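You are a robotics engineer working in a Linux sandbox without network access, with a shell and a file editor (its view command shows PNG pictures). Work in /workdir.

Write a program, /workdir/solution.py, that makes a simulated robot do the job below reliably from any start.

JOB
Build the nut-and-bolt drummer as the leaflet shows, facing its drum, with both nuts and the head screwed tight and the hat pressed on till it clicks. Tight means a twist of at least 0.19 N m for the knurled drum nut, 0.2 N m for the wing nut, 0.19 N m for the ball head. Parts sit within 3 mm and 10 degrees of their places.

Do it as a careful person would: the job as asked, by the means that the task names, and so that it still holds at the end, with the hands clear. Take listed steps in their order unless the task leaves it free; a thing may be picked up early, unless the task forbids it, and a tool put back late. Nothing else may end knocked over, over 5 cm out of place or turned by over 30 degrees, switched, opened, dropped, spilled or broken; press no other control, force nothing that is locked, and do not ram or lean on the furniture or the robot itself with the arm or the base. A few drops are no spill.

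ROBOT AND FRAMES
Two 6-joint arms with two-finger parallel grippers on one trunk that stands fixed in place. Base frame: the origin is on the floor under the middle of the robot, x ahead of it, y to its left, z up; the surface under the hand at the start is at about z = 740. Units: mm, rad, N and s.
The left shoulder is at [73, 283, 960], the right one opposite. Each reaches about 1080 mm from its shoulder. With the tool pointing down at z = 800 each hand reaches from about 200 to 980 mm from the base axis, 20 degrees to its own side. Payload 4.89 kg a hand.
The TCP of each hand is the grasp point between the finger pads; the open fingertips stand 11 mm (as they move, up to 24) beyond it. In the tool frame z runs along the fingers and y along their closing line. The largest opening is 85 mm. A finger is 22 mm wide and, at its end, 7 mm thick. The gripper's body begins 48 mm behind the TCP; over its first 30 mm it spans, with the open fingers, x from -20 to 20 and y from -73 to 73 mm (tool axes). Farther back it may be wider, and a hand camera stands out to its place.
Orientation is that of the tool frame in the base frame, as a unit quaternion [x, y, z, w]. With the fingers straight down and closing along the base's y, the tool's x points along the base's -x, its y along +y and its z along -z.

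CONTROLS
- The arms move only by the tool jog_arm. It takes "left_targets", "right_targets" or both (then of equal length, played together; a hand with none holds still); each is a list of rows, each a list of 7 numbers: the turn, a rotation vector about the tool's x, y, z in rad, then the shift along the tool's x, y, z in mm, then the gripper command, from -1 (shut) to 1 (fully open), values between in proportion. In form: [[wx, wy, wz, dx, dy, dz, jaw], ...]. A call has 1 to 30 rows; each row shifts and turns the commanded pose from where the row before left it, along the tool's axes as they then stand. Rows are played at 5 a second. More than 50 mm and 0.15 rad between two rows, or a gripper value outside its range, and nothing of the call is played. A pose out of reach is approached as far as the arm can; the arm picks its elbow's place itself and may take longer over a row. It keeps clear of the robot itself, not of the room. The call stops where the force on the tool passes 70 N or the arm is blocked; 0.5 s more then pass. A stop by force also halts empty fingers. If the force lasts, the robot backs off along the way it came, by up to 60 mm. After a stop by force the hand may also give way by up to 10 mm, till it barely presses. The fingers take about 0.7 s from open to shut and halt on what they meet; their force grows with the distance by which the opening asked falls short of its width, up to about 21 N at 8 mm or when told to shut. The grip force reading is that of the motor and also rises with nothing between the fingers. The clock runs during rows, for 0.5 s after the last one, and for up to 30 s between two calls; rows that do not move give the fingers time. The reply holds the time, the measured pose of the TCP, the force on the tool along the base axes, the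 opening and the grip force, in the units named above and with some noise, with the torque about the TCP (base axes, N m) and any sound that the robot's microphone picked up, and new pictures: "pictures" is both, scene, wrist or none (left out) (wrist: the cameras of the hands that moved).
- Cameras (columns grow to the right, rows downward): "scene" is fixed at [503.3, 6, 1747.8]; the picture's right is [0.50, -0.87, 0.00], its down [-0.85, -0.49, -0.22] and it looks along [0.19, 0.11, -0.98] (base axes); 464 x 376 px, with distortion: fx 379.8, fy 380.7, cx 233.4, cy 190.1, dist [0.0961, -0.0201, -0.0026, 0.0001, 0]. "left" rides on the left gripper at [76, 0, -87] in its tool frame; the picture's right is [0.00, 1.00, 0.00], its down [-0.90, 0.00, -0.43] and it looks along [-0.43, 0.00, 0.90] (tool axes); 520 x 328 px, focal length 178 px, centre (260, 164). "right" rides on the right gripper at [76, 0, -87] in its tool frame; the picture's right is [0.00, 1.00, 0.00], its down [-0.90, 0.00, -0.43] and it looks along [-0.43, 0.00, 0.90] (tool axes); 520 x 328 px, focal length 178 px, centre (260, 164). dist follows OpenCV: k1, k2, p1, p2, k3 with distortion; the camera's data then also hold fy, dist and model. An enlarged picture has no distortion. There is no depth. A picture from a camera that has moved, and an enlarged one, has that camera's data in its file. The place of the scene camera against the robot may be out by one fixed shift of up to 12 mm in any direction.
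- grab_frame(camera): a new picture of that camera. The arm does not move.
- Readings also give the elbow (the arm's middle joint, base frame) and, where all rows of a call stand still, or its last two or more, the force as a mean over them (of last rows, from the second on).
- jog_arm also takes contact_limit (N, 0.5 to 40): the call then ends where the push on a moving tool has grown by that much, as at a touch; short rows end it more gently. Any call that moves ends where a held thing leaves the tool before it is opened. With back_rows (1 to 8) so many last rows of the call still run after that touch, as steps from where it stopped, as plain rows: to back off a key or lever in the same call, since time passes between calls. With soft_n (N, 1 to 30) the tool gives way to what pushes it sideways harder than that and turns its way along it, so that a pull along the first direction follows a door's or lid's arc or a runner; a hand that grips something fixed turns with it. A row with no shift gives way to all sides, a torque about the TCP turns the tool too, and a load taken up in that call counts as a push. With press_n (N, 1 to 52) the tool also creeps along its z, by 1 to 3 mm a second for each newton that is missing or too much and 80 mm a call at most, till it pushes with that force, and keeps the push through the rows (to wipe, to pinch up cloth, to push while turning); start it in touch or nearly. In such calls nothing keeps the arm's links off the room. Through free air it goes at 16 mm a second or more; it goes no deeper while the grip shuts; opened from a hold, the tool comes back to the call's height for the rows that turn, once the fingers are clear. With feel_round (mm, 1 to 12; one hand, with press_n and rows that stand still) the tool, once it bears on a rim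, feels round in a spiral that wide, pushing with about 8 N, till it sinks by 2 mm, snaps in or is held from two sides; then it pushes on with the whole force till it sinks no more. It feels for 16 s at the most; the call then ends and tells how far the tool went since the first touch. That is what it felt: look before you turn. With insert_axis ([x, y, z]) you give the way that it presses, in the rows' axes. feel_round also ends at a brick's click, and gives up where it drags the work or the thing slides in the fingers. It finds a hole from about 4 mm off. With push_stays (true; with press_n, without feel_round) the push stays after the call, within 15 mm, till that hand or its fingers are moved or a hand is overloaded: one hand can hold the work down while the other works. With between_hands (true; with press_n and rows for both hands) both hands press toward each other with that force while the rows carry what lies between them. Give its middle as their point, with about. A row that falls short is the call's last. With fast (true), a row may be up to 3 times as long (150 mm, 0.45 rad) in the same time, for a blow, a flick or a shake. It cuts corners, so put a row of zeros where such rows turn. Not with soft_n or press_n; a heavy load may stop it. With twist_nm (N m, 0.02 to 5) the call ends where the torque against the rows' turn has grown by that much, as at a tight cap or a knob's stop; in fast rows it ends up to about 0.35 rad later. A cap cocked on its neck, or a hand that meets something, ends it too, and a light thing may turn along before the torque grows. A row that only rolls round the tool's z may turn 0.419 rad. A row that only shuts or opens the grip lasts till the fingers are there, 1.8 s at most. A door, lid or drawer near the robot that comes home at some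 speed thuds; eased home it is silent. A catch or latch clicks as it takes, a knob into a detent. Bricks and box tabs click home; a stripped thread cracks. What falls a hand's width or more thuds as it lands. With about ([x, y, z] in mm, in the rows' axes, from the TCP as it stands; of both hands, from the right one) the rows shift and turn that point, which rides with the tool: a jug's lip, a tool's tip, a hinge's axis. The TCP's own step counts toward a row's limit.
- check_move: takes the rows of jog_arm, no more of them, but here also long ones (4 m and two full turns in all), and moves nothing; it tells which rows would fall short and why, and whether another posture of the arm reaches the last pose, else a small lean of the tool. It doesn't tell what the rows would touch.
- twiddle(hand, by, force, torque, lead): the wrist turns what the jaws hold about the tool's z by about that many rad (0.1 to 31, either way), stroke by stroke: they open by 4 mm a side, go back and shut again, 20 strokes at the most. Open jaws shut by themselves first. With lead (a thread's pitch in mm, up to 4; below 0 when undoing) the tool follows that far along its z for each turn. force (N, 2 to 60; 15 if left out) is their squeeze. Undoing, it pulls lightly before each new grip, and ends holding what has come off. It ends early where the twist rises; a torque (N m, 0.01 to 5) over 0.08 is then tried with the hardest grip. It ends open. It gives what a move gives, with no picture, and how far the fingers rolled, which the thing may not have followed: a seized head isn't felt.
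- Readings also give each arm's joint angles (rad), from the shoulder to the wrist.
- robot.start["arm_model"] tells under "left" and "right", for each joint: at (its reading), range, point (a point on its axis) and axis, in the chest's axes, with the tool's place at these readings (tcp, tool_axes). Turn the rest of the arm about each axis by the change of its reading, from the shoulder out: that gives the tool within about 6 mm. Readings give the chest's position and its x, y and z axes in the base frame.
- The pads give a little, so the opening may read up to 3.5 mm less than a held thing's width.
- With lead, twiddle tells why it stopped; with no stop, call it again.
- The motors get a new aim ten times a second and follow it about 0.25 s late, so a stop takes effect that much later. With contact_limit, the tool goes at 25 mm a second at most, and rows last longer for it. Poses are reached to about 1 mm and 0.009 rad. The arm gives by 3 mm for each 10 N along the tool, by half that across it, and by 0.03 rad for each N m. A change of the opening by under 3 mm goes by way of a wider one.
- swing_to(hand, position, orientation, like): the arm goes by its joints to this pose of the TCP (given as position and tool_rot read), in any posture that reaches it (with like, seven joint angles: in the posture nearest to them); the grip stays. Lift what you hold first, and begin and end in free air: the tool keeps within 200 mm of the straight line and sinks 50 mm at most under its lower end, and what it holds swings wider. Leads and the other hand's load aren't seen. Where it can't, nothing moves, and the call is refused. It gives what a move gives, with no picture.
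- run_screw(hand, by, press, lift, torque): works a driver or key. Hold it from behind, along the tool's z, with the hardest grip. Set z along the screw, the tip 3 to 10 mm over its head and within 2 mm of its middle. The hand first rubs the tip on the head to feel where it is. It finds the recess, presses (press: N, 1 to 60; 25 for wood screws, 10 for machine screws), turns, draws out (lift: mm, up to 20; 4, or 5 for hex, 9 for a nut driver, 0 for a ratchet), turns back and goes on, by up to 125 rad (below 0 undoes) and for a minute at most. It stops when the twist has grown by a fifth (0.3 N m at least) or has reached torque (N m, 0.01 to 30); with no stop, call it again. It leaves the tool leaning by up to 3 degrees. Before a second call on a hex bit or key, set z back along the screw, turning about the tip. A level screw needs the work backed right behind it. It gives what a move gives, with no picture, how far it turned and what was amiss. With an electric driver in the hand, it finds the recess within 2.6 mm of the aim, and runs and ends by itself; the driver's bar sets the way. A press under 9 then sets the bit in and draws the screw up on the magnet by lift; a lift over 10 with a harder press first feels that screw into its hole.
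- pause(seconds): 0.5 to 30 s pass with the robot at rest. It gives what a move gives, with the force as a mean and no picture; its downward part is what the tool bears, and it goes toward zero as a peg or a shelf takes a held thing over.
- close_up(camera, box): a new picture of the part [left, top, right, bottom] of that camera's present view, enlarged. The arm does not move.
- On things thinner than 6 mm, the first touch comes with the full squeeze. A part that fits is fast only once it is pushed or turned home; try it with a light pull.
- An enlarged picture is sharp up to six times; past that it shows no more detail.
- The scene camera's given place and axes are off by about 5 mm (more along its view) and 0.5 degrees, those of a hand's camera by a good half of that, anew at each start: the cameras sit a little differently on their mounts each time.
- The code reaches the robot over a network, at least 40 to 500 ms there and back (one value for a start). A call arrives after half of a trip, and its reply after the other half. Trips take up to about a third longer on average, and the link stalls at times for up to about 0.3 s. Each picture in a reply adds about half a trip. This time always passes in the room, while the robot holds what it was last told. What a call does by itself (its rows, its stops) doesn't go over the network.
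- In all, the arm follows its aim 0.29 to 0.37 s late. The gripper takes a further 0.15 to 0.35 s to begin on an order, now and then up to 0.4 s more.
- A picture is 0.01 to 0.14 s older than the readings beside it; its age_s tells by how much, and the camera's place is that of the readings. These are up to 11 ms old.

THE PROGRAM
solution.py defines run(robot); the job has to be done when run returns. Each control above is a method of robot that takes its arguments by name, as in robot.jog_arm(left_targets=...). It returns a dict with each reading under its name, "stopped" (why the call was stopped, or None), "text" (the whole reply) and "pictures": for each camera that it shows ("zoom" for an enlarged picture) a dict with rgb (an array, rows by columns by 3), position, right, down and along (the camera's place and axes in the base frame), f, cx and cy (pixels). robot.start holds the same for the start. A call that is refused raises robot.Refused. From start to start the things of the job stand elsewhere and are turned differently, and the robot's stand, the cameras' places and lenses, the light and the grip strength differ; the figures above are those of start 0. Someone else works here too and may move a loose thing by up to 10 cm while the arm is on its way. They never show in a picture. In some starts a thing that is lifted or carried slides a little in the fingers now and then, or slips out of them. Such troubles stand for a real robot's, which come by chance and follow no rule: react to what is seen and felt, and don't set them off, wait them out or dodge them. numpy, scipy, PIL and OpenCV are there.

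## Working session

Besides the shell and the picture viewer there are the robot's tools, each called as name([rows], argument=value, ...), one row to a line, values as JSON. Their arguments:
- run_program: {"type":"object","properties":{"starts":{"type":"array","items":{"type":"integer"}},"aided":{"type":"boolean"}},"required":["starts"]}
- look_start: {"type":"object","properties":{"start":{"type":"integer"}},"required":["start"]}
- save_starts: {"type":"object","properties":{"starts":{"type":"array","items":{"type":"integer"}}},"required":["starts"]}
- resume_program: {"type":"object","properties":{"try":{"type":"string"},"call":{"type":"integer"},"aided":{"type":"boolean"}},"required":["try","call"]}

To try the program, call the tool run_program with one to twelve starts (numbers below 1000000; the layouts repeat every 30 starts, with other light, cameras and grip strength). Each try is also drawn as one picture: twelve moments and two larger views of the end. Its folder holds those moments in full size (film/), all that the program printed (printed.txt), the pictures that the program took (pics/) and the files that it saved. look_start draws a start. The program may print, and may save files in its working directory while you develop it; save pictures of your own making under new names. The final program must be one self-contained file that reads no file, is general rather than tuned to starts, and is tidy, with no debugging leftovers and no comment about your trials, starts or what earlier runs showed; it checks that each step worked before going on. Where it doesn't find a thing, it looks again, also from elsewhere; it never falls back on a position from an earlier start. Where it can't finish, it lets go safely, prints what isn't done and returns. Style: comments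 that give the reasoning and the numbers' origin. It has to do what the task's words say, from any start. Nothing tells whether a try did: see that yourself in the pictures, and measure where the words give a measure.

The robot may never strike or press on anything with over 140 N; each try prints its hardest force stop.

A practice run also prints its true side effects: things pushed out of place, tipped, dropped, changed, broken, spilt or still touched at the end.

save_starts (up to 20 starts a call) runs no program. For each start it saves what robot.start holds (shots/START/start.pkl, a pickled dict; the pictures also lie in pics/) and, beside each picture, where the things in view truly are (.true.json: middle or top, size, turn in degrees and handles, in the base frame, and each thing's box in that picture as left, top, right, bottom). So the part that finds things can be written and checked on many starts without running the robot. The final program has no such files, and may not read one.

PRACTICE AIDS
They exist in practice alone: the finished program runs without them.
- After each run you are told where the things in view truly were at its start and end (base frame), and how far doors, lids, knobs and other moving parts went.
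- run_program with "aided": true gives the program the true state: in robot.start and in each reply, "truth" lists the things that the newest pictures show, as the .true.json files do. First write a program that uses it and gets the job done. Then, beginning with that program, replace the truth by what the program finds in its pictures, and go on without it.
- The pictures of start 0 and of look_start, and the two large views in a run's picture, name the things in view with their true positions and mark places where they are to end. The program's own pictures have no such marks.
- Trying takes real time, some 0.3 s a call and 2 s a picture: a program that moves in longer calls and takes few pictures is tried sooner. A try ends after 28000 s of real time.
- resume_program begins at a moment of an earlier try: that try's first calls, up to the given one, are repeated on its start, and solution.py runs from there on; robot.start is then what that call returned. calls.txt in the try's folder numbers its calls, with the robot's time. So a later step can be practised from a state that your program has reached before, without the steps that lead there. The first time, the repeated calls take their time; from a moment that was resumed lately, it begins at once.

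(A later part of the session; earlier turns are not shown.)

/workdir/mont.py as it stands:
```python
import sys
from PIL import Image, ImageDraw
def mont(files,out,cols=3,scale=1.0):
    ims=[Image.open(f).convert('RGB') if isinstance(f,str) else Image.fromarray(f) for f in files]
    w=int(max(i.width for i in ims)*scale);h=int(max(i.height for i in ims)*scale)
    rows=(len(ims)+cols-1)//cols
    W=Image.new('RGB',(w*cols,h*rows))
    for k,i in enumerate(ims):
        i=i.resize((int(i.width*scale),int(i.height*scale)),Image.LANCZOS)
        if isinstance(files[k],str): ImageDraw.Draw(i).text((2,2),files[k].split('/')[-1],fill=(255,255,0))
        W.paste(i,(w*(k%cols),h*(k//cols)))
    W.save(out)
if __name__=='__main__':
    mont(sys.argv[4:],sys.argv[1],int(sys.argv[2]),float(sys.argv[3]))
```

```bash
cd /workdir; d=runs/003_start0; python3 mont.py /tmp/a.png 1 2 $d/pics/062_zoom.png; cat $d/pics/062_zoom.json; ls $d/pics | tail -8; cat $d/pics/003_zoom.true.json
```

```text
{"position": [600.5, -207.2, 960.6], "right": [-1.0, -0.0005, -0.0013], "down": [-0.0012, -0.073, 0.9974], "along": [-0.0007, 0.9974, 0.073], "f": 434.5, "cx": 260.4, "cy": 113.5, "age_s": 0.131}058_zoom.json
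058_zoom.png
061_right.json
061_right.png
061_scene.json
061_scene.png
062_zoom.json
062_zoom.pngcat: runs/003_start0/pics/003_zoom.true.json: No such file or directory
```

View /tmp/a.png

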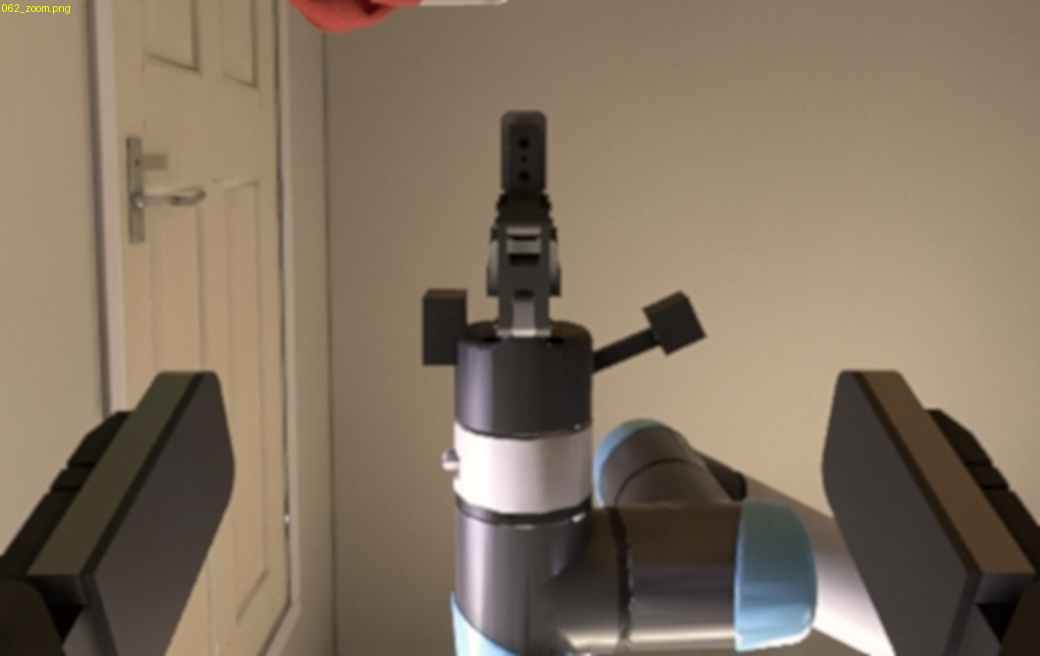

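save_starts(starts=[10,11,12,13,14,15,16,17,18,19])

```text
shots/10: start.pkl, pics/000_scene.true.json, pics/000_right.true.json, pics/000_left.true.json
shots/11: start.pkl, pics/000_scene.true.json, pics/000_right.true.json, pics/000_left.true.json
shots/12: start.pkl, pics/000_scene.true.json, pics/000_right.true.json, pics/000_left.true.json
shots/13: start.pkl, pics/000_scene.true.json, pics/000_right.true.json, pics/000_left.true.json
shots/14: start.pkl, pics/000_scene.true.json, pics/000_right.true.json, pics/000_left.true.json
shots/15: start.pkl, pics/000_scene.true.json, pics/000_right.true.json, pics/000_left.true.json
shots/16: start.pkl, pics/000_scene.true.json, pics/000_right.true.json, pics/000_left.true.json
shots/17: start.pkl, pics/000_scene.true.json, pics/000_right.true.json, pics/000_left.true.json
shots/18: start.pkl, pics/000_scene.true.json, pics/000_right.true.json, pics/000_left.true.json
shots/19: start.pkl, pics/000_scene.true.json, pics/000_right.true.json, pics/000_left.true.json
```

```bash
cd /workdir; cat > dev/truth.py <<'E'
import json,numpy as np
def truth(i):
    d={}
    for c in ('scene','left','right'):
        for t in json.load(open(f'/workdir/shots/{i%30}/pics/000_{c}.true.json'))['things']:
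            d[t['name']]=t
    return d
def matc(d): return np.array(d['cymbal tube']['centre'][:2])+[-10,150]
E
python3 - <<'E'
import sys;sys.path.insert(0,'dev')
from truth import *
N=['copper drum','long stool nut','leg piece','body spring','arm piece','knurled drum nut','wing nut','ball head','hat']
print(N)
for i in range(20):
    d=truth(i);m=matc(d)
    print(i,m.astype(int),' | '.join('%4d %4d %3d %3d'%(*(np.array(d[n]['centre'][:2])-m),d[n]['centre'][2],d[n]['tilt']) if n in d else 'none' for n in N), d['cymbal tube']['yaw'], [k for k in d if k not in N and k not in truth(2) and k not in truth(0)])
from PIL import Image
import pickle
W=Image.new('RGB',(464*4,376*3))
for i in range(10):
    W.paste(Image.fromarray(pickle.load(open(f'shots/{i+10}/start.pkl','rb'))['pictures']['scene']['rgb']),(464*(i%4),376*(i//4)))
W.save('/tmp/a.png')
E
```

```text
['copper drum', 'long stool nut', 'leg piece', 'body spring', 'arm piece', 'knurled drum nut', 'wing nut', 'ball head', 'hat']
0 [740  80]  103 -274 769   0 |  102   -6 765   0 |   19  134 759  33 | -154  224 759   0 |   83  258 757  25 | -135  175 749  20 |  133  -75 746  90 |  -12  228 767   0 |   57   59 758   0 -90.0 []
1 [690  80] -156   21 758   0 |  -28  280 765   0 |   50  -81 759  33 | -108  104 770   0 |  103  204 756  24 | -158   87 747   0 |   70  131 760   0 |   91   60 767   0 |  116    3 758   0 -90.0 []
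2 [690 -70]   98 -135 769   0 | -164  -33 754   0 | -155   51 750  37 |   87  163 770   0 |   89  266 757  25 | -160 -185 747   0 |   29  -67 760   0 |  -48  185 767   0 | -135  144 753  25 -90.0 []
3 [690 -70]   64  123 769   0 | -117   53 765   0 |  -67  186 759  33 |  134   45 759   0 |   61  254 757  25 |  105  183 758   0 |   77   40 760   0 |  -56  288 767   0 |  128 -190 756  40 -90.0 []
4 [790 130] -161  -79 758   0 | -161  240 754   0 |   95  178 759  33 |   31   91 770   0 | -184   20 746  25 |   22  -48 758   0 |  135 -232 749   0 |   93  257 767   0 |  -30  114 758   0 -90.0 []
5 [740 -20] -141 -123 764  19 |   53  143 765   0 |  108  216 759  33 |  -39  173 770   0 |   20  233 775   4 | -135  129 752  90 |   78   66 760   0 | -118  198 767   0 | -122  -42 758   0 -90.0 []
6 [740  30]   67  -26 769   0 |  101  262 765   0 | -145  -20 753  19 |   -1  238 770   0 | -169  141 746  25 |  -81  142 758   0 |   91  152 760   0 |  149  -90 752 130 |  120 -177 758   0 -90.0 []
7 [590  80]  100 -155 769   0 |  -98  232 765   0 | -148   69 751  41 |  106   98 770   0 |  -11  173 757  25 |  108 -275 758   0 |   35  -70 760   0 |   93  270 767   0 |   73 -224 758   0 -90.0 []
8 [740 -20] -108 -132 769   0 |   62   69 765   0 | -142  218 752  42 |  -16  314 759   0 |   72  229 757  25 | -137    0 747   0 | -140 -286 746  90 | -111   71 767   0 |   90 -128 758   0 -90.0 []
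9 [690 -20] -140   -5 764  19 |   71  -15 765   0 |   62  -73 759  33 | -157  253 759   0 |  106  244 754  20 |   -8 -293 758   0 |   70 -254 760   0 | -152   82 756   0 | -107 -158 758   0 -90.0 []
10 [790  80] -161  -96 758   0 |   75  294 765   0 | -147   33 753  19 |   31   96 770   0 |   12  198 757  25 | -121 -204 758   0 |  119  -86 760   0 |  120  -25 767   0 |  -70 -127 758   0 -90.0 []
11 [740  30] -151 -221 758   0 |   37 -109 765   0 | -141  251 752  42 |   85  311 759   0 | -154   74 746  25 |   52  126 758   0 |  105  -28 760   0 |  153   69 753  82 |   26  -13 758   0 -90.0 []
12 [690  80]   56   15 769   0 | -169 -106 754   0 | -145  198 748  33 |  -63  133 770   0 |   83  120 757  25 | -151   98 747   0 | -140 -185 749   0 |   95  284 767   0 |   81  180 758   0 -90.0 []
13 [640  30] -143  152 758   0 | -147  -65 754   0 | -159   17 748  33 | -166  237 759   0 |  -62  289 755  24 |  -56  207 758   0 |   17 -293 760   0 |  117   55 767   0 |   83 -152 758   0 -90.0 []
14 [640 -20] -151 -122 758   0 | -148  174 754   0 | -117  284 753  19 | -145   78 749  90 |   11  147 757  25 | -165   55 747   0 |   18  -98 760   0 |  116   14 767   0 |   88 -250 758   0 -90.0 []
15 [740  30]   90  -89 769   0 |  -39  133 765   0 | -140  234 753  19 | -106  175 770   0 |   86  290 755  24 |  117 -244 758   0 | -135 -105 749   0 |   93  127 767   0 |  -32  296 758   0 -90.0 []
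16 [640  30] -166  -39 758   0 |  -99  157 765   0 | -160  237 748  33 |  133 -119 759   0 |   73  248 757  25 |  -29  150 758   0 | -107  -36 760   0 | -169   35 756   0 | -163  124 747   0 -90.0 []
17 [640 130]   80  -62 769   0 | -154  -29 752  90 | -100  197 759  33 | -158  131 749  90 |   96  190 756  24 | -154 -128 747   0 |  111 -183 760   0 |  115 -237 767   0 |   95   83 758   0 -90.0 []
18 [740  80] -157 -170 758   0 |   46  258 765   0 |   14  166 759  33 |   -8  233 770   0 | -193  219 746  25 | -165  -58 747   0 | -146   78 749   0 |   35   44 767   0 | -157   13 747   0 -90.0 []
19 [690  30] -141 -200 764  19 | -152 -104 752  90 | -140   72 754  46 |  146  141 758  59 |   74  269 756  24 |   40  103 758   0 |   51  161 760   0 |  -90  133 767   0 |  -32  209 758   0 -90.0 ['teal t-shirt']
```

View /tmp/a.png

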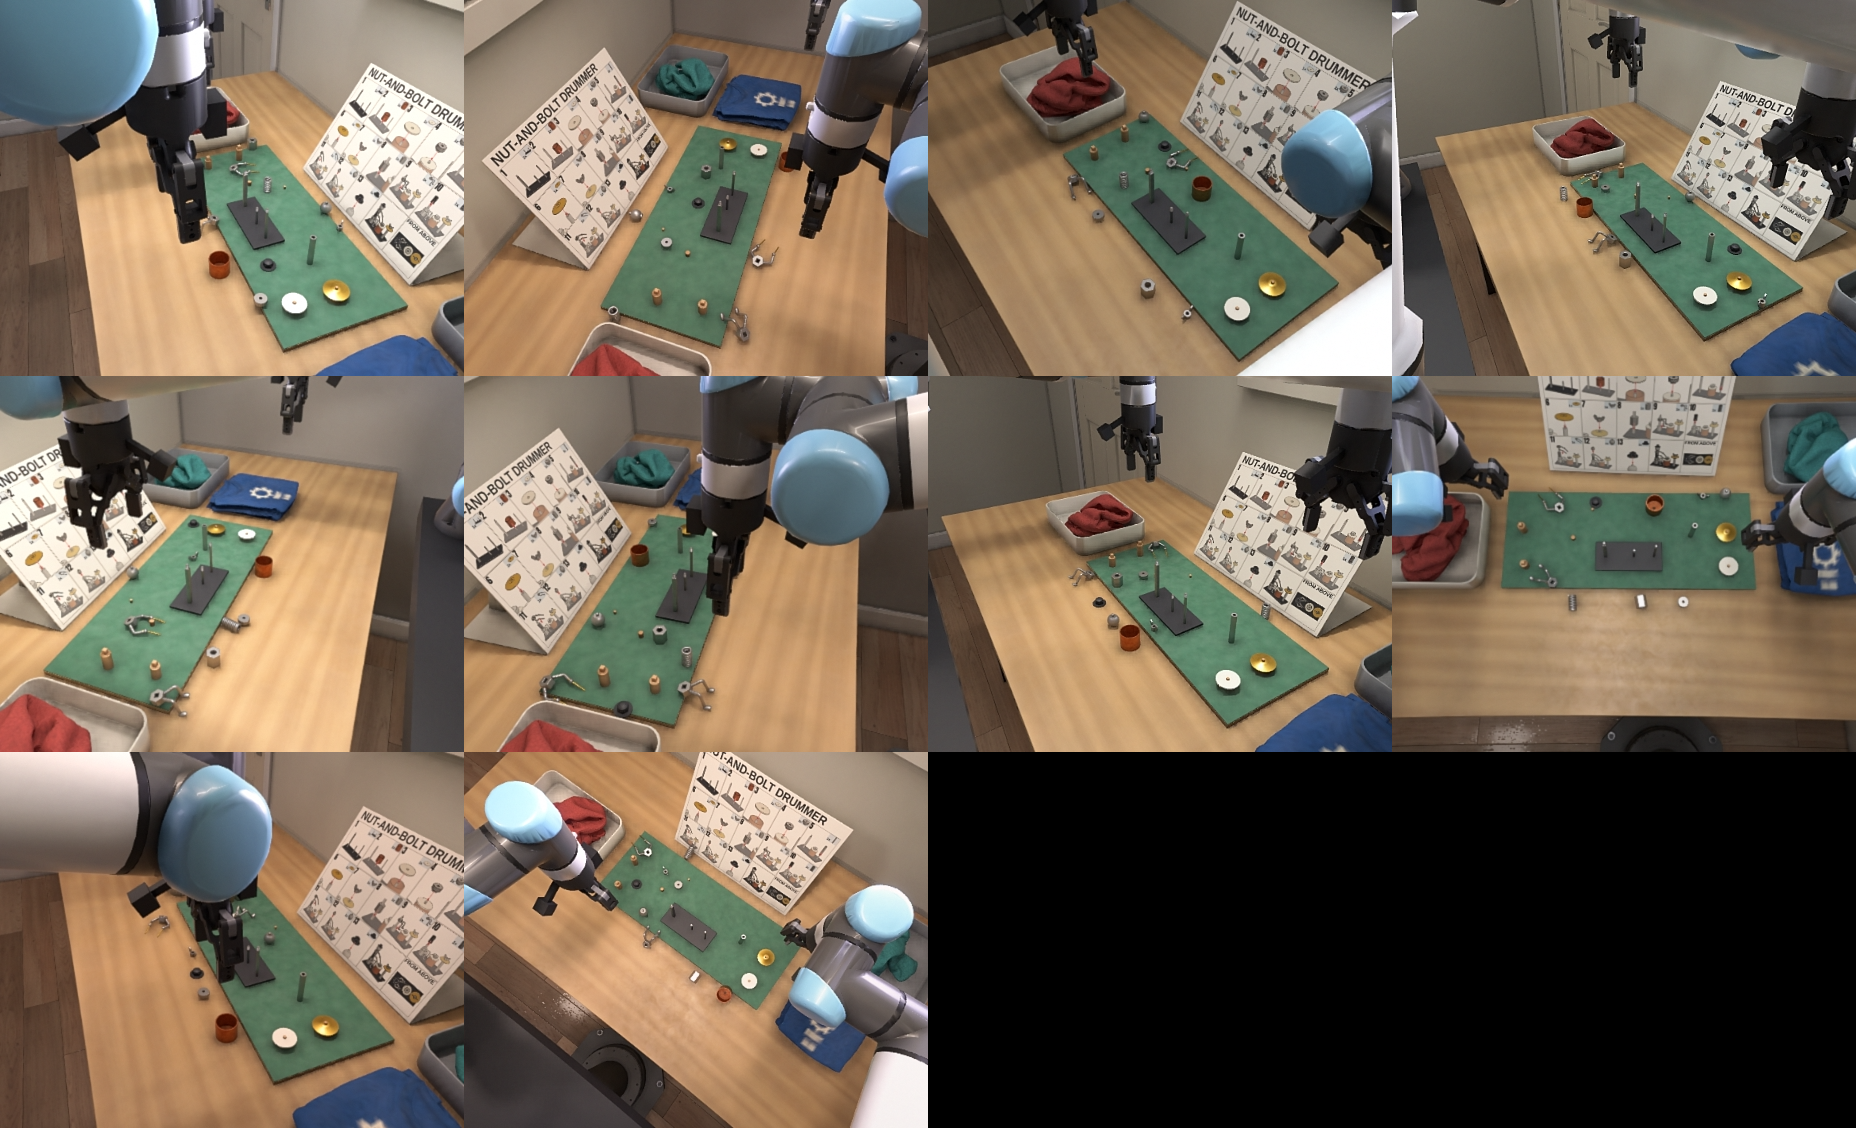

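```bash
cd /workdir; cat > dev/lib0.py <<'E'
import numpy as np, time, pickle, os, sys
from scipy.spatial.transform import Rotation as Rot
DOWN=np.diag([-1.,1,-1])
def Rz(a): return Rot.from_rotvec([0,0,a]).as_matrix()
def Rv(v): return Rot.from_rotvec(v).as_matrix()
LOG=open('log.txt','w')
def log(*a): print(*a,file=LOG,flush=True)
PICS=[]
class Hand:
    def __init__(s,robot,side):
        s.r=robot;s.side=side;s.jaw=1.;s.note(robot.start);s.cp=s.p.copy();s.cR=s.R.copy()
    def note(s,r):
        s.last=r;s.p=np.array(r[s.side+'_position'],float);s.R=Rot.from_quat(r[s.side+'_tool_rot']).as_matrix();s.o=r[s.side+'_opening'];s.F=np.array(r[s.side+'_wrist_force']);return r
    def jog(s,rows,**k):
        return s.note(s.r.jog_arm(**{s.side+'_targets':[[float(x) for x in r] for r in rows]},**k))
    def go(s,p,R=None,step=40,still=0,**k):
        R=s.cR if R is None else R
        p=np.array(p,float)
        w=Rot.from_matrix(s.cR.T@R).as_rotvec();d=p-s.cp
        n=int(max(1,np.ceil(np.linalg.norm(d)/step),np.ceil(np.linalg.norm(w)/0.14)))
        rows=[];Q=s.cR
        for i in range(n):
            rows.append([*(w/n),*(Q.T@d/n),s.jaw]);Q=Q@Rv(w/n)
        rows+=[[0]*6+[s.jaw]]*still
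        t=time.time()
        for i in range(0,len(rows),30): r=s.jog(rows[i:i+30],**k)
        s.cp=p;s.cR=R
        log('go',s.side,n,'p',s.p,'err',(s.p-p).round(2),Rot.from_matrix(s.R@R.T).as_rotvec().round(4),r['stopped'],'o',s.o,'F',s.F,'t',r['time'],'real %.1f'%(time.time()-t))
        return r
    def view(s,P,dist,az,tilt,yaw):
        "camera at dist from P in direction (az,tilt); target at picture row ~110"
        d=-np.array([np.cos(az)*np.sin(tilt),np.sin(az)*np.sin(tilt),np.cos(tilt)])
        R0=Rz(yaw)@DOWN; a=R0@[-np.sin(.2),0,np.cos(.2)]
        ax=np.cross(a,d);R=Rv(ax/(np.linalg.norm(ax)+1e-12)*np.arccos(np.clip(a@d,-1,1))*.7)@R0
        return s.go(np.array(P)-d*dist-R@[76,0,-87],R,still=1)
    def zoom(s,P,size,tag=''):
        c=s.p+s.R@[76,0,-87];ax=s.R@np.array([[0,1,0],[-.903,0,-.43],[-.43,0,.903]]).T
        q=ax.T@(np.array(P)-c);u=260+178*q[0]/q[2];v=164+178*q[1]/q[2]
        h=min(164,max(178*size/q[2]/2,328/12));w=h*520/328
        u=np.clip(u,w,520-w);v=np.clip(v,h,328-h)
        return s.box([u-w,v-h,u+w,v+h],tag)
    def box(s,b,tag=''):
        r=s.r.close_up(camera=s.side,box=[float(x) for x in b]);s.note(r)
        z=r['pictures']['zoom'];z.update(tag=tag,side=s.side,p=s.p,R=s.R,o=s.o,q=r[s.side+'_joint angles']);PICS.append(z)
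        return z
E
cat dev/lib0.py > solution.py; cat >> solution.py <<'E'
def run(robot):
  try:
    L=Hand(robot,'left');Rr=Hand(robot,'right')
    T={t['name']:t for t in robot.start['truth']}
    M=np.array(T['cymbal tube']['centre'])+[-10,150,-35]
    Rr.go([450,-400,1050])
    B=M+[-45,0,35]
    d=np.radians
    for az,tilt,yaw in [(180,10,0),(180,50,0),(120,40,-70),(60,30,-130),(180,20,0),(240,40,70),(300,30,130),(180,30,0)]:
        L.view(B,260,d(az),d(tilt),d(yaw));L.zoom(B,150,'base');L.zoom(M+[-45,55,95],30,'post');L.box([0,0,520,328],'wide')
    for j in (1,.5,0,-.4,-.7,-1):
        L.jaw=j;L.go(L.cp);L.go(L.cp);L.zoom(L.p,65,'fingers')
    L.jaw=1
    for name,size in [('leg piece',70),('arm piece',85),('ball head',40),('hat',40),('knurled drum nut',40),('body spring',50),('long stool nut',45),('wing nut',40)]:
        P=np.array(T[name]['centre'])
        if P[1]<-100: continue
        for az,tilt,yaw in [(180,5,0),(110,45,-40),(180,55,0),(250,45,40)]:
            L.view(P,270,d(az),d(tilt),d(yaw));L.zoom(P,size,name)
    P=M+[-260,150,-11]
    L.go(P+[0,0,200],DOWN)
    L.go(P+[0,0,50],DOWN)
    for i in range(3): L.go(L.cp)
    for dd in [(.3,0,0)]*3+[(0,.3,0)]*3+[(-.3,-.3,.3)]*3: L.go(L.cp+dd)
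    for j in (1,.1,-.4,-1):
        L.jaw=j;L.go(L.cp)
        L.go(P+[0,0,30]);r=L.go(P+[0,0,5],step=1,contact_limit=3);log(r['text'].split('left_joint')[0], r['text'].split('chest axes')[1])
        L.go(L.cp,still=2)
        L.cp=L.p.copy();L.go(P+[0,0,40],still=2)
    L.go(P+[0,0,200])
  finally: pickle.dump(PICS,open('pics.pkl','wb'))
E
```

```text
(no output)
```

run_program(starts=[1,17], aided=true)

```text
start 1: the program crashed; ended at 5 s after 3 calls; force stops 0; side effects: none; picture: runs/005_start1/film.png
truly, at the start (base frame, mm): copper drum middle [534.0, 101.0, 758.0], turned 36.0 degrees; drum skin middle [620.0, -155.0, 764.0], turned -90.0 degrees; cymbal tube middle [700.0, -70.0, 786.0], turned -90.0 degrees; cymbal middle [705.0, -155.0, 765.0], turned -90.0 degrees; long stool nut middle [662.0, 360.0, 765.0], turned 131.0 degrees; leg piece middle [740.0, -1.0, 759.0], turned -60.0 degrees; body spring middle [582.0, 184.0, 770.0], turned -31.0 degrees; arm piece middle [793.0, 284.0, 756.0], turned 69.0 degrees; knurled drum nut middle [532.0, 167.0, 747.0], turned -106.0 degrees; wing nut middle [760.0, 211.0, 760.0], turned 179.0 degrees; ball head middle [781.0, 140.0, 767.0], turned -132.0 degrees; hat middle [806.0, 83.0, 758.0], turned 45.0 degrees; red t-shirt middle [687.0, 547.0, 779.0], its own corners (two of the hem, then the upper outer ends) [[713.0, 486.0, 745.0], [666.0, 537.0, 745.0], [699.0, 654.0, 745.0], [728.0, 571.0, 745.0]], the middle of its top edge [706.0, 562.0, 823.0], 17% lying open; folded blue t-shirt middle [670.0, -378.0, 771.0], turned -89.0 degrees; folded blue t-shirt middle [678.0, -373.0, 750.0], turned -91.0 degrees; drummer base middle [645.0, 80.0, 804.0], turned -90.0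 degrees
truly, at the end (base frame, mm): copper drum middle [534.0, 101.0, 758.0], turned 36.0 degrees; drum skin middle [620.0, -155.0, 764.0], turned -90.0 degrees; cymbal tube middle [700.0, -70.0, 786.0], turned -90.0 degrees; cymbal middle [705.0, -155.0, 765.0], turned -90.0 degrees; long stool nut middle [662.0, 360.0, 765.0], turned 131.0 degrees; leg piece middle [740.0, -1.0, 759.0], turned -60.0 degrees; body spring middle [582.0, 184.0, 770.0], turned -31.0 degrees; arm piece middle [793.0, 284.0, 756.0], turned 69.0 degrees; knurled drum nut middle [532.0, 167.0, 747.0], turned -106.0 degrees; wing nut middle [760.0, 211.0, 760.0], turned 179.0 degrees; ball head middle [781.0, 140.0, 767.0], turned -132.0 degrees; hat middle [806.0, 83.0, 758.0], turned 45.0 degrees; drummer base middle [645.0, 80.0, 804.0], turned -90.0 degrees; green work mat middle [690.0, 80.0, 767.0], turned -90.0 degrees; drummer leaflet middle [958.0, 111.0, 873.0], turned -89.0 degrees; folded blue t-shirt middle [670.0, -378.0, 771.0], turned -89.0 degrees
Traceback (most recent call last):
  File "solution.py", line 55, in run
    L.view(B,260,d(az),d(tilt),d(yaw));L.zoom(B,150,'base');L.zoom(M+[-45,55,95],30,'post');L.box([0,0,520,328],'wide')
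                                       ~~~~~~^^^^^^^^^^^^^^
  File "solution.py", line 41, in zoom
    return s.box([u-w,v-h,u+w,v+h],tag)
           ~~~~~^^^^^^^^^^^^^^^^^^^^^^^
  File "solution.py", line 43, in box
    r=s.r.close_up(camera=s.side,box=[float(x) for x in b]);s.note(r)
                                                            ~~~~~~^^^
  File "solution.py", line 13, in note
    s.last=r;s.p=np.array(r[s.side+'_position'],float);s.R=Rot.from_quat(r[s.side+'_tool_rot']).as_matrix();s.o=r[s.side+'_opening'];s.F=np.array(r[s.side+'_wrist_force']);return r
                          ~^^^^^^^^^^^^^^^^^^^^
KeyError: 'left_position'

start 17: the program crashed; ended at 6 s after 3 calls; force stops 0; side effects: none; picture: runs/005_start17/film.png
truly, at the start (base frame, mm): copper drum middle [720.0, 68.0, 769.0], turned -87.0 degrees; drum skin middle [570.0, -105.0, 764.0], turned -90.0 degrees; cymbal tube middle [650.0, -20.0, 786.0], turned -90.0 degrees; cymbal middle [655.0, -105.0, 765.0], turned -90.0 degrees; long stool nut middle [486.0, 101.0, 752.0], turned 100.0 degrees; leg piece middle [540.0, 327.0, 759.0], turned 57.0 degrees; body spring middle [482.0, 261.0, 749.0], turned 95.0 degrees; arm piece middle [736.0, 320.0, 756.0], turned 36.0 degrees; knurled drum nut middle [486.0, 2.0, 747.0], turned 88.0 degrees; wing nut middle [751.0, -53.0, 760.0], turned 76.0 degrees; ball head middle [755.0, -107.0, 767.0], turned 102.0 degrees; hat middle [735.0, 213.0, 758.0], turned -143.0 degrees; folded blue t-shirt middle [620.0, -328.0, 771.0], turned -89.0 degrees; folded blue t-shirt middle [628.0, -323.0, 750.0], turned -91.0 degrees; red t-shirt middle [637.0, 597.0, 779.0], its own corners (two of the hem, then the upper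 outer ends) [[663.0, 536.0, 745.0], [616.0, 587.0, 745.0], [649.0, 704.0, 745.0], [678.0, 621.0, 745.0]], the middle of its top edge [656.0, 612.0, 823.0], 17% lying open; white basket middle [625.0, 615.0, 770.0], turned -90.0 degrees
truly, at the end (base frame, mm): copper drum middle [720.0, 68.0, 769.0], turned -87.0 degrees; drum skin middle [570.0, -105.0, 764.0], turned -90.0 degrees; cymbal tube middle [650.0, -20.0, 786.0], turned -90.0 degrees; cymbal middle [655.0, -105.0, 765.0], turned -90.0 degrees; long stool nut middle [486.0, 101.0, 752.0], turned 100.0 degrees; leg piece middle [540.0, 327.0, 759.0], turned 57.0 degrees; body spring middle [482.0, 261.0, 749.0], turned 95.0 degrees; arm piece middle [736.0, 320.0, 756.0], turned 36.0 degrees; knurled drum nut middle [486.0, 2.0, 747.0], turned 88.0 degrees; wing nut middle [751.0, -53.0, 760.0], turned 76.0 degrees; ball head middle [755.0, -107.0, 767.0], turned 102.0 degrees; hat middle [735.0, 213.0, 758.0], turned -143.0 degrees; drummer base middle [595.0, 130.0, 804.0], turned -90.0 degrees; green work mat middle [640.0, 130.0, 767.0], turned -90.0 degrees; drummer leaflet middle [914.0, 119.0, 873.0], turned -92.0 degrees; folded blue t-shirt middle [620.0, -328.0, 771.0], turned -89.0 degrees
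Traceback (most recent call last):
  File "solution.py", line 55, in run
    L.view(B,260,d(az),d(tilt),d(yaw));L.zoom(B,150,'base');L.zoom(M+[-45,55,95],30,'post');L.box([0,0,520,328],'wide')
                                       ~~~~~~^^^^^^^^^^^^^^
  File "solution.py", line 41, in zoom
    return s.box([u-w,v-h,u+w,v+h],tag)
           ~~~~~^^^^^^^^^^^^^^^^^^^^^^^
  File "solution.py", line 43, in box
    r=s.r.close_up(camera=s.side,box=[float(x) for x in b]);s.note(r)
                                                            ~~~~~~^^^
  File "solution.py", line 13, in note
    s.last=r;s.p=np.array(r[s.side+'_position'],float);s.R=Rot.from_quat(r[s.side+'_tool_rot']).as_matrix();s.o=r[s.side+'_opening'];s.F=np.array(r[s.side+'_wrist_force']);return r
                          ~^^^^^^^^^^^^^^^^^^^^
KeyError: 'left_position'
```

```bash
cd /workdir; ls runs; ls -l --time-style=full-iso runs/*/pics.pkl;  d=$(ls -d runs/* | tail -1); cat $d/log.txt | cut -c1-200 | sed -n '1,22p;50,200p' | grep -v -e ^left_tool -e ^left_wrist_t -e ^left_fing -e ^time -e '^$'
```

```text
002_start0
003_start0
005_start1
005_start17
-rw-r--r-- 1 agent agent 5 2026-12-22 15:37:56.116798411 +0000 runs/005_start1/pics.pkl
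-rw-r--r-- 1 agent agent 5 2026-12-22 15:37:56.364028317 +0000 runs/005_start17/pics.pkl
go right 8 p [ 449.3 -400.  1049.7] err [-0.7  0.  -0.3] [ 0.004 -0.002  0.   ] None o 85.4 F [ 0.1 -0.4  0.5] t 2.4 real 2.4
go left 8 p [624.8 130.1 954. ] err [0.51 0.1  0.29] [-0.002  -0.0038  0.002 ] None o 85.1 F [ 0.5  0.1 -0.8] t 5.1 real 2.4
```

```bash
cd /workdir; sed -i 's/for x in b\]);s.note(r)/for x in b]);r0=r;r=dict(s.last,pictures=r0["pictures"])/' dev/lib0.py solution.py
```

```text
(no output)
```

run_program(starts=[1,17], aided=true)

```text
start 1: the program ran to its end; ended at 199 s after 150 calls; force stops 0; side effects: none; picture: runs/006_start1/film.png
truly, at the start (base frame, mm): copper drum middle [534.0, 101.0, 758.0], turned 36.0 degrees; drum skin middle [620.0, -155.0, 764.0], turned -90.0 degrees; cymbal tube middle [700.0, -70.0, 786.0], turned -90.0 degrees; cymbal middle [705.0, -155.0, 765.0], turned -90.0 degrees; long stool nut middle [662.0, 360.0, 765.0], turned 131.0 degrees; leg piece middle [740.0, -1.0, 759.0], turned -60.0 degrees; body spring middle [582.0, 184.0, 770.0], turned -31.0 degrees; arm piece middle [793.0, 284.0, 756.0], turned 69.0 degrees; knurled drum nut middle [532.0, 167.0, 747.0], turned -106.0 degrees; wing nut middle [760.0, 211.0, 760.0], turned 179.0 degrees; ball head middle [781.0, 140.0, 767.0], turned -132.0 degrees; hat middle [806.0, 83.0, 758.0], turned 45.0 degrees; red t-shirt middle [687.0, 547.0, 779.0], its own corners (two of the hem, then the upper outer ends) [[713.0, 486.0, 745.0], [666.0, 537.0, 745.0], [699.0, 654.0, 745.0], [728.0, 571.0, 745.0]], the middle of its top edge [706.0, 562.0, 823.0], 17% lying open; folded blue t-shirt middle [670.0, -378.0, 771.0],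 turned -89.0 degrees; folded blue t-shirt middle [678.0, -373.0, 750.0], turned -91.0 degrees; drummer base middle [645.0, 80.0, 804.0], turned -90.0 degrees
truly, at the end (base frame, mm): copper drum middle [534.0, 101.0, 758.0], turned 36.0 degrees; drum skin middle [620.0, -155.0, 764.0], turned -90.0 degrees; cymbal tube middle [700.0, -70.0, 786.0], turned -90.0 degrees; cymbal middle [705.0, -155.0, 765.0], turned -90.0 degrees; long stool nut middle [662.0, 360.0, 765.0], turned 131.0 degrees; leg piece middle [740.0, -1.0, 759.0], turned -60.0 degrees; body spring middle [582.0, 184.0, 770.0], turned -31.0 degrees; arm piece middle [793.0, 284.0, 756.0], turned 69.0 degrees; knurled drum nut middle [532.0, 167.0, 747.0], turned -106.0 degrees; wing nut middle [760.0, 211.0, 760.0], turned 179.0 degrees; ball head middle [781.0, 140.0, 767.0], turned -132.0 degrees; hat middle [806.0, 83.0, 758.0], turned 45.0 degrees; drummer base middle [645.0, 80.0, 804.0], turned -90.0 degrees; green work mat middle [690.0, 80.0, 767.0], turned -90.0 degrees; folded blue t-shirt middle [670.0, -378.0, 771.0], turned -89.0 degrees; folded blue t-shirt middle [678.0, -373.0, 750.0], turned -91.0 degrees

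start 17: the program ran to its end; ended at 191 s after 142 calls; force stops 0; side effects: none; picture: runs/006_start17/film.png
truly, at the start (base frame, mm): copper drum middle [720.0, 68.0, 769.0], turned -87.0 degrees; drum skin middle [570.0, -105.0, 764.0], turned -90.0 degrees; cymbal tube middle [650.0, -20.0, 786.0], turned -90.0 degrees; cymbal middle [655.0, -105.0, 765.0], turned -90.0 degrees; long stool nut middle [486.0, 101.0, 752.0], turned 100.0 degrees; leg piece middle [540.0, 327.0, 759.0], turned 57.0 degrees; body spring middle [482.0, 261.0, 749.0], turned 95.0 degrees; arm piece middle [736.0, 320.0, 756.0], turned 36.0 degrees; knurled drum nut middle [486.0, 2.0, 747.0], turned 88.0 degrees; wing nut middle [751.0, -53.0, 760.0], turned 76.0 degrees; ball head middle [755.0, -107.0, 767.0], turned 102.0 degrees; hat middle [735.0, 213.0, 758.0], turned -143.0 degrees; folded blue t-shirt middle [620.0, -328.0, 771.0], turned -89.0 degrees; folded blue t-shirt middle [628.0, -323.0, 750.0], turned -91.0 degrees; red t-shirt middle [637.0, 597.0, 779.0], its own corners (two of the hem, then the upper outer ends) [[663.0, 536.0, 745.0], [616.0, 587.0, 745.0], [649.0, 704.0, 745.0], [678.0, 621.0, 745.0]], the middle of its top edge [656.0, 612.0, 823.0], 17% lying open; white basket middle [625.0, 615.0, 770.0], turned -90.0 degrees
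truly, at the end (base frame, mm): copper drum middle [720.0, 68.0, 769.0], turned -87.0 degrees; drum skin middle [570.0, -105.0, 764.0], turned -90.0 degrees; cymbal tube middle [650.0, -20.0, 786.0], turned -90.0 degrees; cymbal middle [655.0, -105.0, 765.0], turned -90.0 degrees; long stool nut middle [486.0, 101.0, 752.0], turned 100.0 degrees; leg piece middle [540.0, 327.0, 759.0], turned 57.0 degrees; body spring middle [482.0, 261.0, 749.0], turned 95.0 degrees; arm piece middle [736.0, 320.0, 756.0], turned 36.0 degrees; knurled drum nut middle [486.0, 2.0, 747.0], turned 88.0 degrees; wing nut middle [751.0, -53.0, 760.0], turned 76.0 degrees; ball head middle [755.0, -107.0, 767.0], turned 102.0 degrees; hat middle [735.0, 213.0, 758.0], turned -143.0 degrees; drummer base middle [595.0, 130.0, 804.0], turned -90.0 degrees; folded blue t-shirt middle [620.0, -328.0, 771.0], turned -89.0 degrees; green work mat middle [640.0, 130.0, 767.0], turned -90.0 degrees; folded blue t-shirt middle [628.0, -323.0, 750.0], turned -91.0 degrees
```

```bash
cd /workdir; ls -l --time-style=full-iso runs/*/pics.pkl;  d=$(ls -d runs/* | tail -1); cat $d/log.txt | cut -c1-200 | sed -n '1,22p;50,200p' | grep -v -e ^left_tool -e ^left_wrist_t -e ^left_fing -e ^time -e '^$'
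```

```text
-rw-r--r-- 1 agent agent        5 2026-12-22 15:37:56.116798411 +0000 runs/005_start1/pics.pkl
-rw-r--r-- 1 agent agent        5 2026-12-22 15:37:56.364028317 +0000 runs/005_start17/pics.pkl
-rw-r--r-- 1 agent agent 31758967 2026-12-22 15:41:35.106845385 +0000 runs/006_start1/pics.pkl
-rw-r--r-- 1 agent agent 29709788 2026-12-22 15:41:25.386845030 +0000 runs/006_start17/pics.pkl
go right 8 p [ 449.8 -399.9 1050.2] err [-0.2  0.1  0.2] [ 0.004 -0.002  0.   ] None o 85.4 F [ 0.2 -0.4  0.4] t 2.4 real 2.2
go left 8 p [624.6 130.1 953.7] err [ 0.31  0.1  -0.01] [-0.002  -0.0038  0.002 ] None o 85.1 F [ 0.5  0.1 -0.8] t 5.1 real 1.7
go left 4 p [503.3 130.6 910.8] err [0.27 0.6  0.73] [-0.0019  0.0008 -0.0005] None o 85.1 F [-0.7  0.4  0.9] t 8.2 real 1.6
go left 9 p [552.4 182.2 928.9] err [-0.26 -0.4  -0.08] [ 0.0012  0.0018 -0.0001] None o 85.1 F [-0.4  0.4  0.7] t 12.3 real 2.1
go left 8 p [604.3 167.4 943.4] err [-0.21 -0.09  0.25] [-0.0023  0.0004 -0.0009] None o 85.1 F [ 0.3 -0.1  0.7] t 16.2 real 1.8
go left 17 p [590.7 130.1 952.3] err [-0.02  0.1   0.59] [-0.0022  0.0003  0.0039] None o 85.1 F [0.1 1.  0.2] t 22.0 real 2.9
go left 9 p [552.6  77.9 929.3] err [-0.06  0.5   0.32] [ 0.001  -0.0015 -0.0002] None o 85.1 F [-0.8 -0.7  0.7] t 26.1 real 2.2
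go left 8 p [604.3  92.5 943. ] err [-0.21 -0.01 -0.15] [-0.0012 -0.0023  0.0007] None o 85.1 F [ 0.  -1.  -0.7] t 30.0 real 2.6
go left 17 p [558.5 129.2 943.6] err [-0.1  -0.8   0.14] [-0.0005  0.0001  0.004 ] None o 85.1 F [ 0.2  0.5 -0.5] t 35.7 real 4.1
go left 1 p [558.5 129.2 943.6] err [-0.1  -0.8   0.14] [-0.0007  0.0001  0.006 ] None o 85.1 F [-0.9  0.2  0.5] t 38.0 real 0.8
go left 1 p [558.5 129.2 943.6] err [-0.1  -0.8   0.14] [-0.0007  0.0001  0.006 ] None o 85.1 F [ 0.2 -0.6  0.7] t 39.1 real 1.0
go left 1 p [558.5 129.2 943.6] err [-0.1  -0.8   0.14] [-0.0007  0.0001  0.006 ] None o 64.5 F [-0.1  0.   0.3] t 41.0 real 1.1
go left 1 p [558.5 129.2 943.6] err [-0.1  -0.8   0.14] [-0.0007  0.0001  0.006 ] None o 64.5 F [-0.2  0.3 -0.6] t 42.1 real 1.3
go left 1 p [558.5 129.2 943.6] err [-0.1  -0.8   0.14] [-0.0007  0.0001  0.006 ] None o 42.6 F [-0.1 -0.5  0.8] t 44.0 real 1.3
go left 1 p [558.5 129.2 943.6] err [-0.1  -0.8   0.14] [-0.0007  0.0001  0.006 ] None o 42.6 F [0.5 0.5 0.4] t 45.1 real 0.7
go left 1 p [558.5 129.2 943.6] err [-0.1  -0.8   0.14] [-0.0007  0.0001  0.006 ] None o 25.2 F [0.3 0.  0.1] t 47.5 real 1.6
go left 1 p [558.5 129.2 943.6] err [-0.1  -0.8   0.14] [-0.0007  0.0001  0.006 ] None o 25.2 F [ 0.6 -0.2 -0.2] t 48.6 real 1.2
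go left 1 p [558.5 129.2 943.6] err [-0.1  -0.8   0.14] [-0.0007  0.0001  0.006 ] None o 12.6 F [ 0.4 -0.5 -0.2] t 50.7 real 1.2
go left 1 p [558.5 129.2 943.6] err [-0.1  -0.8   0.14] [-0.0007  0.0001  0.006 ] None o 12.6 F [0.1 0.5 0.5] t 51.8 real 0.7
go left 1 p [558.5 129.2 943.6] err [-0.1  -0.8   0.14] [-0.0007  0.0001  0.006 ] None o 0.0 F [-1.6 -0.3 -0.4] t 53.7 real 0.9
go left 1 p [558.5 129.2 943.6] err [-0.1  -0.8   0.14] [-0.0007  0.0001  0.006 ] None o 0.0 F [ 0.   0.4 -0.3] t 54.8 real 1.2
go left 5 p [585.3 325.8 936.4] err [-0.07 -1.2   1.15] [ 0.0061 -0.0029  0.0018] None o 85.0 F [-0.1  0.1  0.2] t 57.3 real 1.5
go left 15 p [424.6 320.2 933.3] err [44.6 40.2 -6.7] [-0.0461  0.0481 -0.2285] None o 85.0 F [-0.5  0.3  0.3] t 140.9 real 2.5
go left 4 p [417.  314.6 782.4] err [37.  34.6 -7.6] [-0.0421  0.0541 -0.2265] None o 85.0 F [ 0.7 -0.2 -0.2] t 142.6 real 1.4
go left 1 p [416.8 314.6 782.7] err [36.8 34.6 -7.3] [-0.0401  0.0501 -0.2285] None o 85.0 F [0.1 0.7 0. ] t 143.7 real 0.7
go left 1 p [416.8 314.6 782.7] err [36.8 34.6 -7.3] [-0.0401  0.0501 -0.2285] None o 85.0 F [ 0.3 -0.4  1.2] t 144.8 real 1.2
go left 1 p [416.8 314.6 782.7] err [36.8 34.6 -7.3] [-0.0401  0.0501 -0.2285] None o 85.0 F [ 0.  -0.6  0.5] t 145.9 real 0.7
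go left 1 p [416.8 314.6 782.7] err [36.5 34.6 -7.3] [-0.0401  0.0501 -0.2285] None o 85.0 F [-0.6  0.4 -0.4] t 147.0 real 0.6
go left 1 p [417.8 314.7 782.5] err [37.2 34.7 -7.5] [-0.0401  0.0501 -0.2285] None o 85.0 F [ 0.1  0.2 -0.2] t 148.1 real 0.9
go left 1 p [417.8 314.7 782.5] err [36.9 34.7 -7.5] [-0.0401  0.0501 -0.2285] None o 85.0 F [0.3 0.7 0.5] t 149.2 real 0.7
go left 1 p [417.8 314.7 782.5] err [36.9 34.4 -7.5] [-0.0401  0.0501 -0.2285] None o 85.0 F [-0.3 -0.2  0.6] t 150.3 real 0.6
go left 1 p [417.7 315.6 782.5] err [36.8 35.  -7.5] [-0.0401  0.0501 -0.2285] None o 85.0 F [-0.3  0.3  0.2] t 151.5 real 0.7
go left 1 p [417.7 315.6 782.5] err [36.8 34.7 -7.5] [-0.0401  0.0501 -0.2285] None o 85.0 F [ 0.8 -0.1 -0.5] t 152.6 real 1.4
go left 1 p [417.7 315.6 782.5] err [37.1 35.  -7.8] [-0.0401  0.0501 -0.2285] None o 85.0 F [-0.5 -0.4  0.3] t 153.7 real 0.8
go left 1 p [417.7 315.6 782.5] err [37.4 35.3 -8.1] [-0.0401  0.0501 -0.2285] None o 85.0 F [0.  0.5 1.2] t 154.8 real 0.7
go left 1 p [416.6 315.5 782.5] err [36.6 35.5 -8.4] [-0.0401  0.0501 -0.2285] None o 85.0 F [ 0.1  0.3 -0.8] t 155.9 real 0.6
go left 1 p [416.6 315.5 782.5] err [36.6 35.5 -8.4] [-0.0401  0.0501 -0.2285] None o 85.0 F [0.1 0.2 0.2] t 157.0 real 0.7
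go left 1 p [414.7 313.7 762.2] err [34.7 33.7 -7.8] [-0.0401  0.0501 -0.2285] None o 85.0 F [ 0.4  1.3 -0.5] t 158.1 real 0.7
go left 25 p [415.4 313.9 753.4] err [35.4 33.9  8.4] [-0.0401  0.0501 -0.2285] stopped in row 11 (left hand): the force on the tool changed by as much as was asked; the commanded pose now lies on the
left_position: [415.4, 313.9, 753.4]
left_wrist_force: [-0.2, 0.0, -0.1]
left_opening: 85.0
 : [[1.0, 0.0, 0.0], [0.0, 1.0, 0.0], [0.0, 0.0, 1.0]]
stopped in row 11 (left hand): the force on the tool changed by as much as was asked; the commanded pose now lies on the row's line, as far along as the tool got
go left 1 p [415.4 313.9 753.4] err [35.4 33.9  8.4] [-0.0401  0.0501 -0.2285] None o 85.0 F [-0.4 -0.2 -0.7] t 162.6 real 1.4
go left 2 p [374.2 290.1 783.1] err [-5.8 10.1  3.1] [-0.0401  0.0501 -0.2285] None o 85.0 F [0.7 0.4 0.9] t 164.3 real 1.1
go left 1 p [374.3 290.1 783.1] err [-5.7 10.1  3.1] [-0.0401  0.0501 -0.2285] None o 47.2 F [-0.3 -0.4 -0.7] t 166.0 real 0.9
go left 1 p [374.  290.1 772.8] err [-6.  10.1  2.8] [-0.0421  0.0521 -0.2265] None o 47.2 F [0.  0.4 0.6] t 167.1 real 0.8
go left 25 p [373.8 289.  763.2] err [-6.2  9.  18.2] [-0.0401  0.0501 -0.2285] stopped in row 13 (left hand): the force on the tool changed by as much as was asked; the commanded pose now lies on the
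left_position: [373.8, 289.0, 763.2]
left_wrist_force: [0.5, -0.8, 0.3]
left_opening: 47.2
 : [[1.0, 0.0, 0.0], [0.0, 1.0, 0.0], [0.0, 0.0, 1.0]]
stopped in row 13 (left hand): the force on the tool changed by as much as was asked; the commanded pose now lies on the row's line, as far along as the tool got
go left 1 p [373.8 289.  763.2] err [-6.2  9.  18.2] [-0.0401  0.0501 -0.2285] None o 47.2 F [-0.1  0.3  0.9] t 171.9 real 1.6
go left 1 p [377.6 279.9 780.2] err [-2.4 -0.1  0.2] [-0.0401  0.0501 -0.2285] None o 47.2 F [ 0.5  0.3 -0.6] t 173.4 real 1.0
go left 1 p [377.6 279.9 780.2] err [-2.4 -0.1  0.2] [-0.0421  0.0501 -0.2265] None o 25.1 F [-0.2 -0.1  0. ] t 174.9 real 0.9
go left 1 p [377.8 280.1 770.8] err [-2.2  0.1  0.8] [-0.0421  0.0501 -0.2265] None o 25.1 F [ 0.2 -0.2  0.2] t 176.0 real 0.7
go left 25 p [377.5 279.1 765.1] err [-2.5 -0.9 20.1] [-0.0401  0.0501 -0.2265] stopped in row 8 (left hand): the force on the tool changed by as much as was asked; the commanded pose now lies on the 
left_position: [377.5, 279.1, 765.1]
left_wrist_force: [0.3, 0.8, 0.7]
left_opening: 25.1
 : [[1.0, 0.0, 0.0], [0.0, 1.0, 0.0], [0.0, 0.0, 1.0]]
stopped in row 8 (left hand): the force on the tool changed by as much as was asked; the commanded pose now lies on the row's line, as far along as the tool got
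go left 1 p [377.5 279.1 765.1] err [-2.5 -0.9 20.1] [-0.0401  0.0501 -0.2265] None o 25.1 F [-0.5 -0.2  0. ] t 179.9 real 1.0
go left 1 p [381.2 280.3 779.9] err [ 1.2  0.3 -0.1] [-0.0401  0.0501 -0.2265] None o 25.1 F [ 0.1  0.5 -0.6] t 181.4 real 1.5
go left 1 p [381.2 280.3 779.9] err [ 1.2  0.3 -0.1] [-0.0421  0.0501 -0.2285] None o 0.1 F [-0.1 -0.4 -0.3] t 182.9 real 0.9
go left 1 p [380.5 280.4 770.4] err [0.5 0.4 0.4] [-0.0421  0.0501 -0.2285] None o 0.1 F [-0.2  0.1 -0.3] t 184.0 real 0.7
go left 25 p [380.4 279.6 764.4] err [ 0.4 -0.4 19.4] [-0.0421  0.0501 -0.2285] stopped in row 7 (left hand): the force on the tool changed by as much as was asked; the commanded pose now lies on the 
left_position: [380.4, 279.6, 764.4]
left_wrist_force: [0.4, 0.7, -0.2]
left_opening: 0.1
 : [[1.0, 0.0, 0.0], [0.0, 1.0, 0.0], [0.0, 0.0, 1.0]]
stopped in row 7 (left hand): the force on the tool changed by as much as was asked; the commanded pose now lies on the row's line, as far along as the tool got
go left 1 p [380.4 279.6 764.4] err [ 0.4 -0.4 19.4] [-0.0421  0.0501 -0.2285] None o 0.1 F [-0.5  0.1  0.4] t 187.7 real 0.9
go left 1 p [380.4 280.7 780. ] err [0.4 0.7 0. ] [-0.0401  0.0501 -0.2285] None o 0.1 F [ 0.  -1.1 -0.3] t 189.2 real 1.0
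go left 4 p [388.4 286.7 939.2] err [ 8.4  6.7 -0.8] [-0.0421  0.0481 -0.2265] None o 0.1 F [-0.5  0.8 -0.6] t 190.9 real 1.1
```

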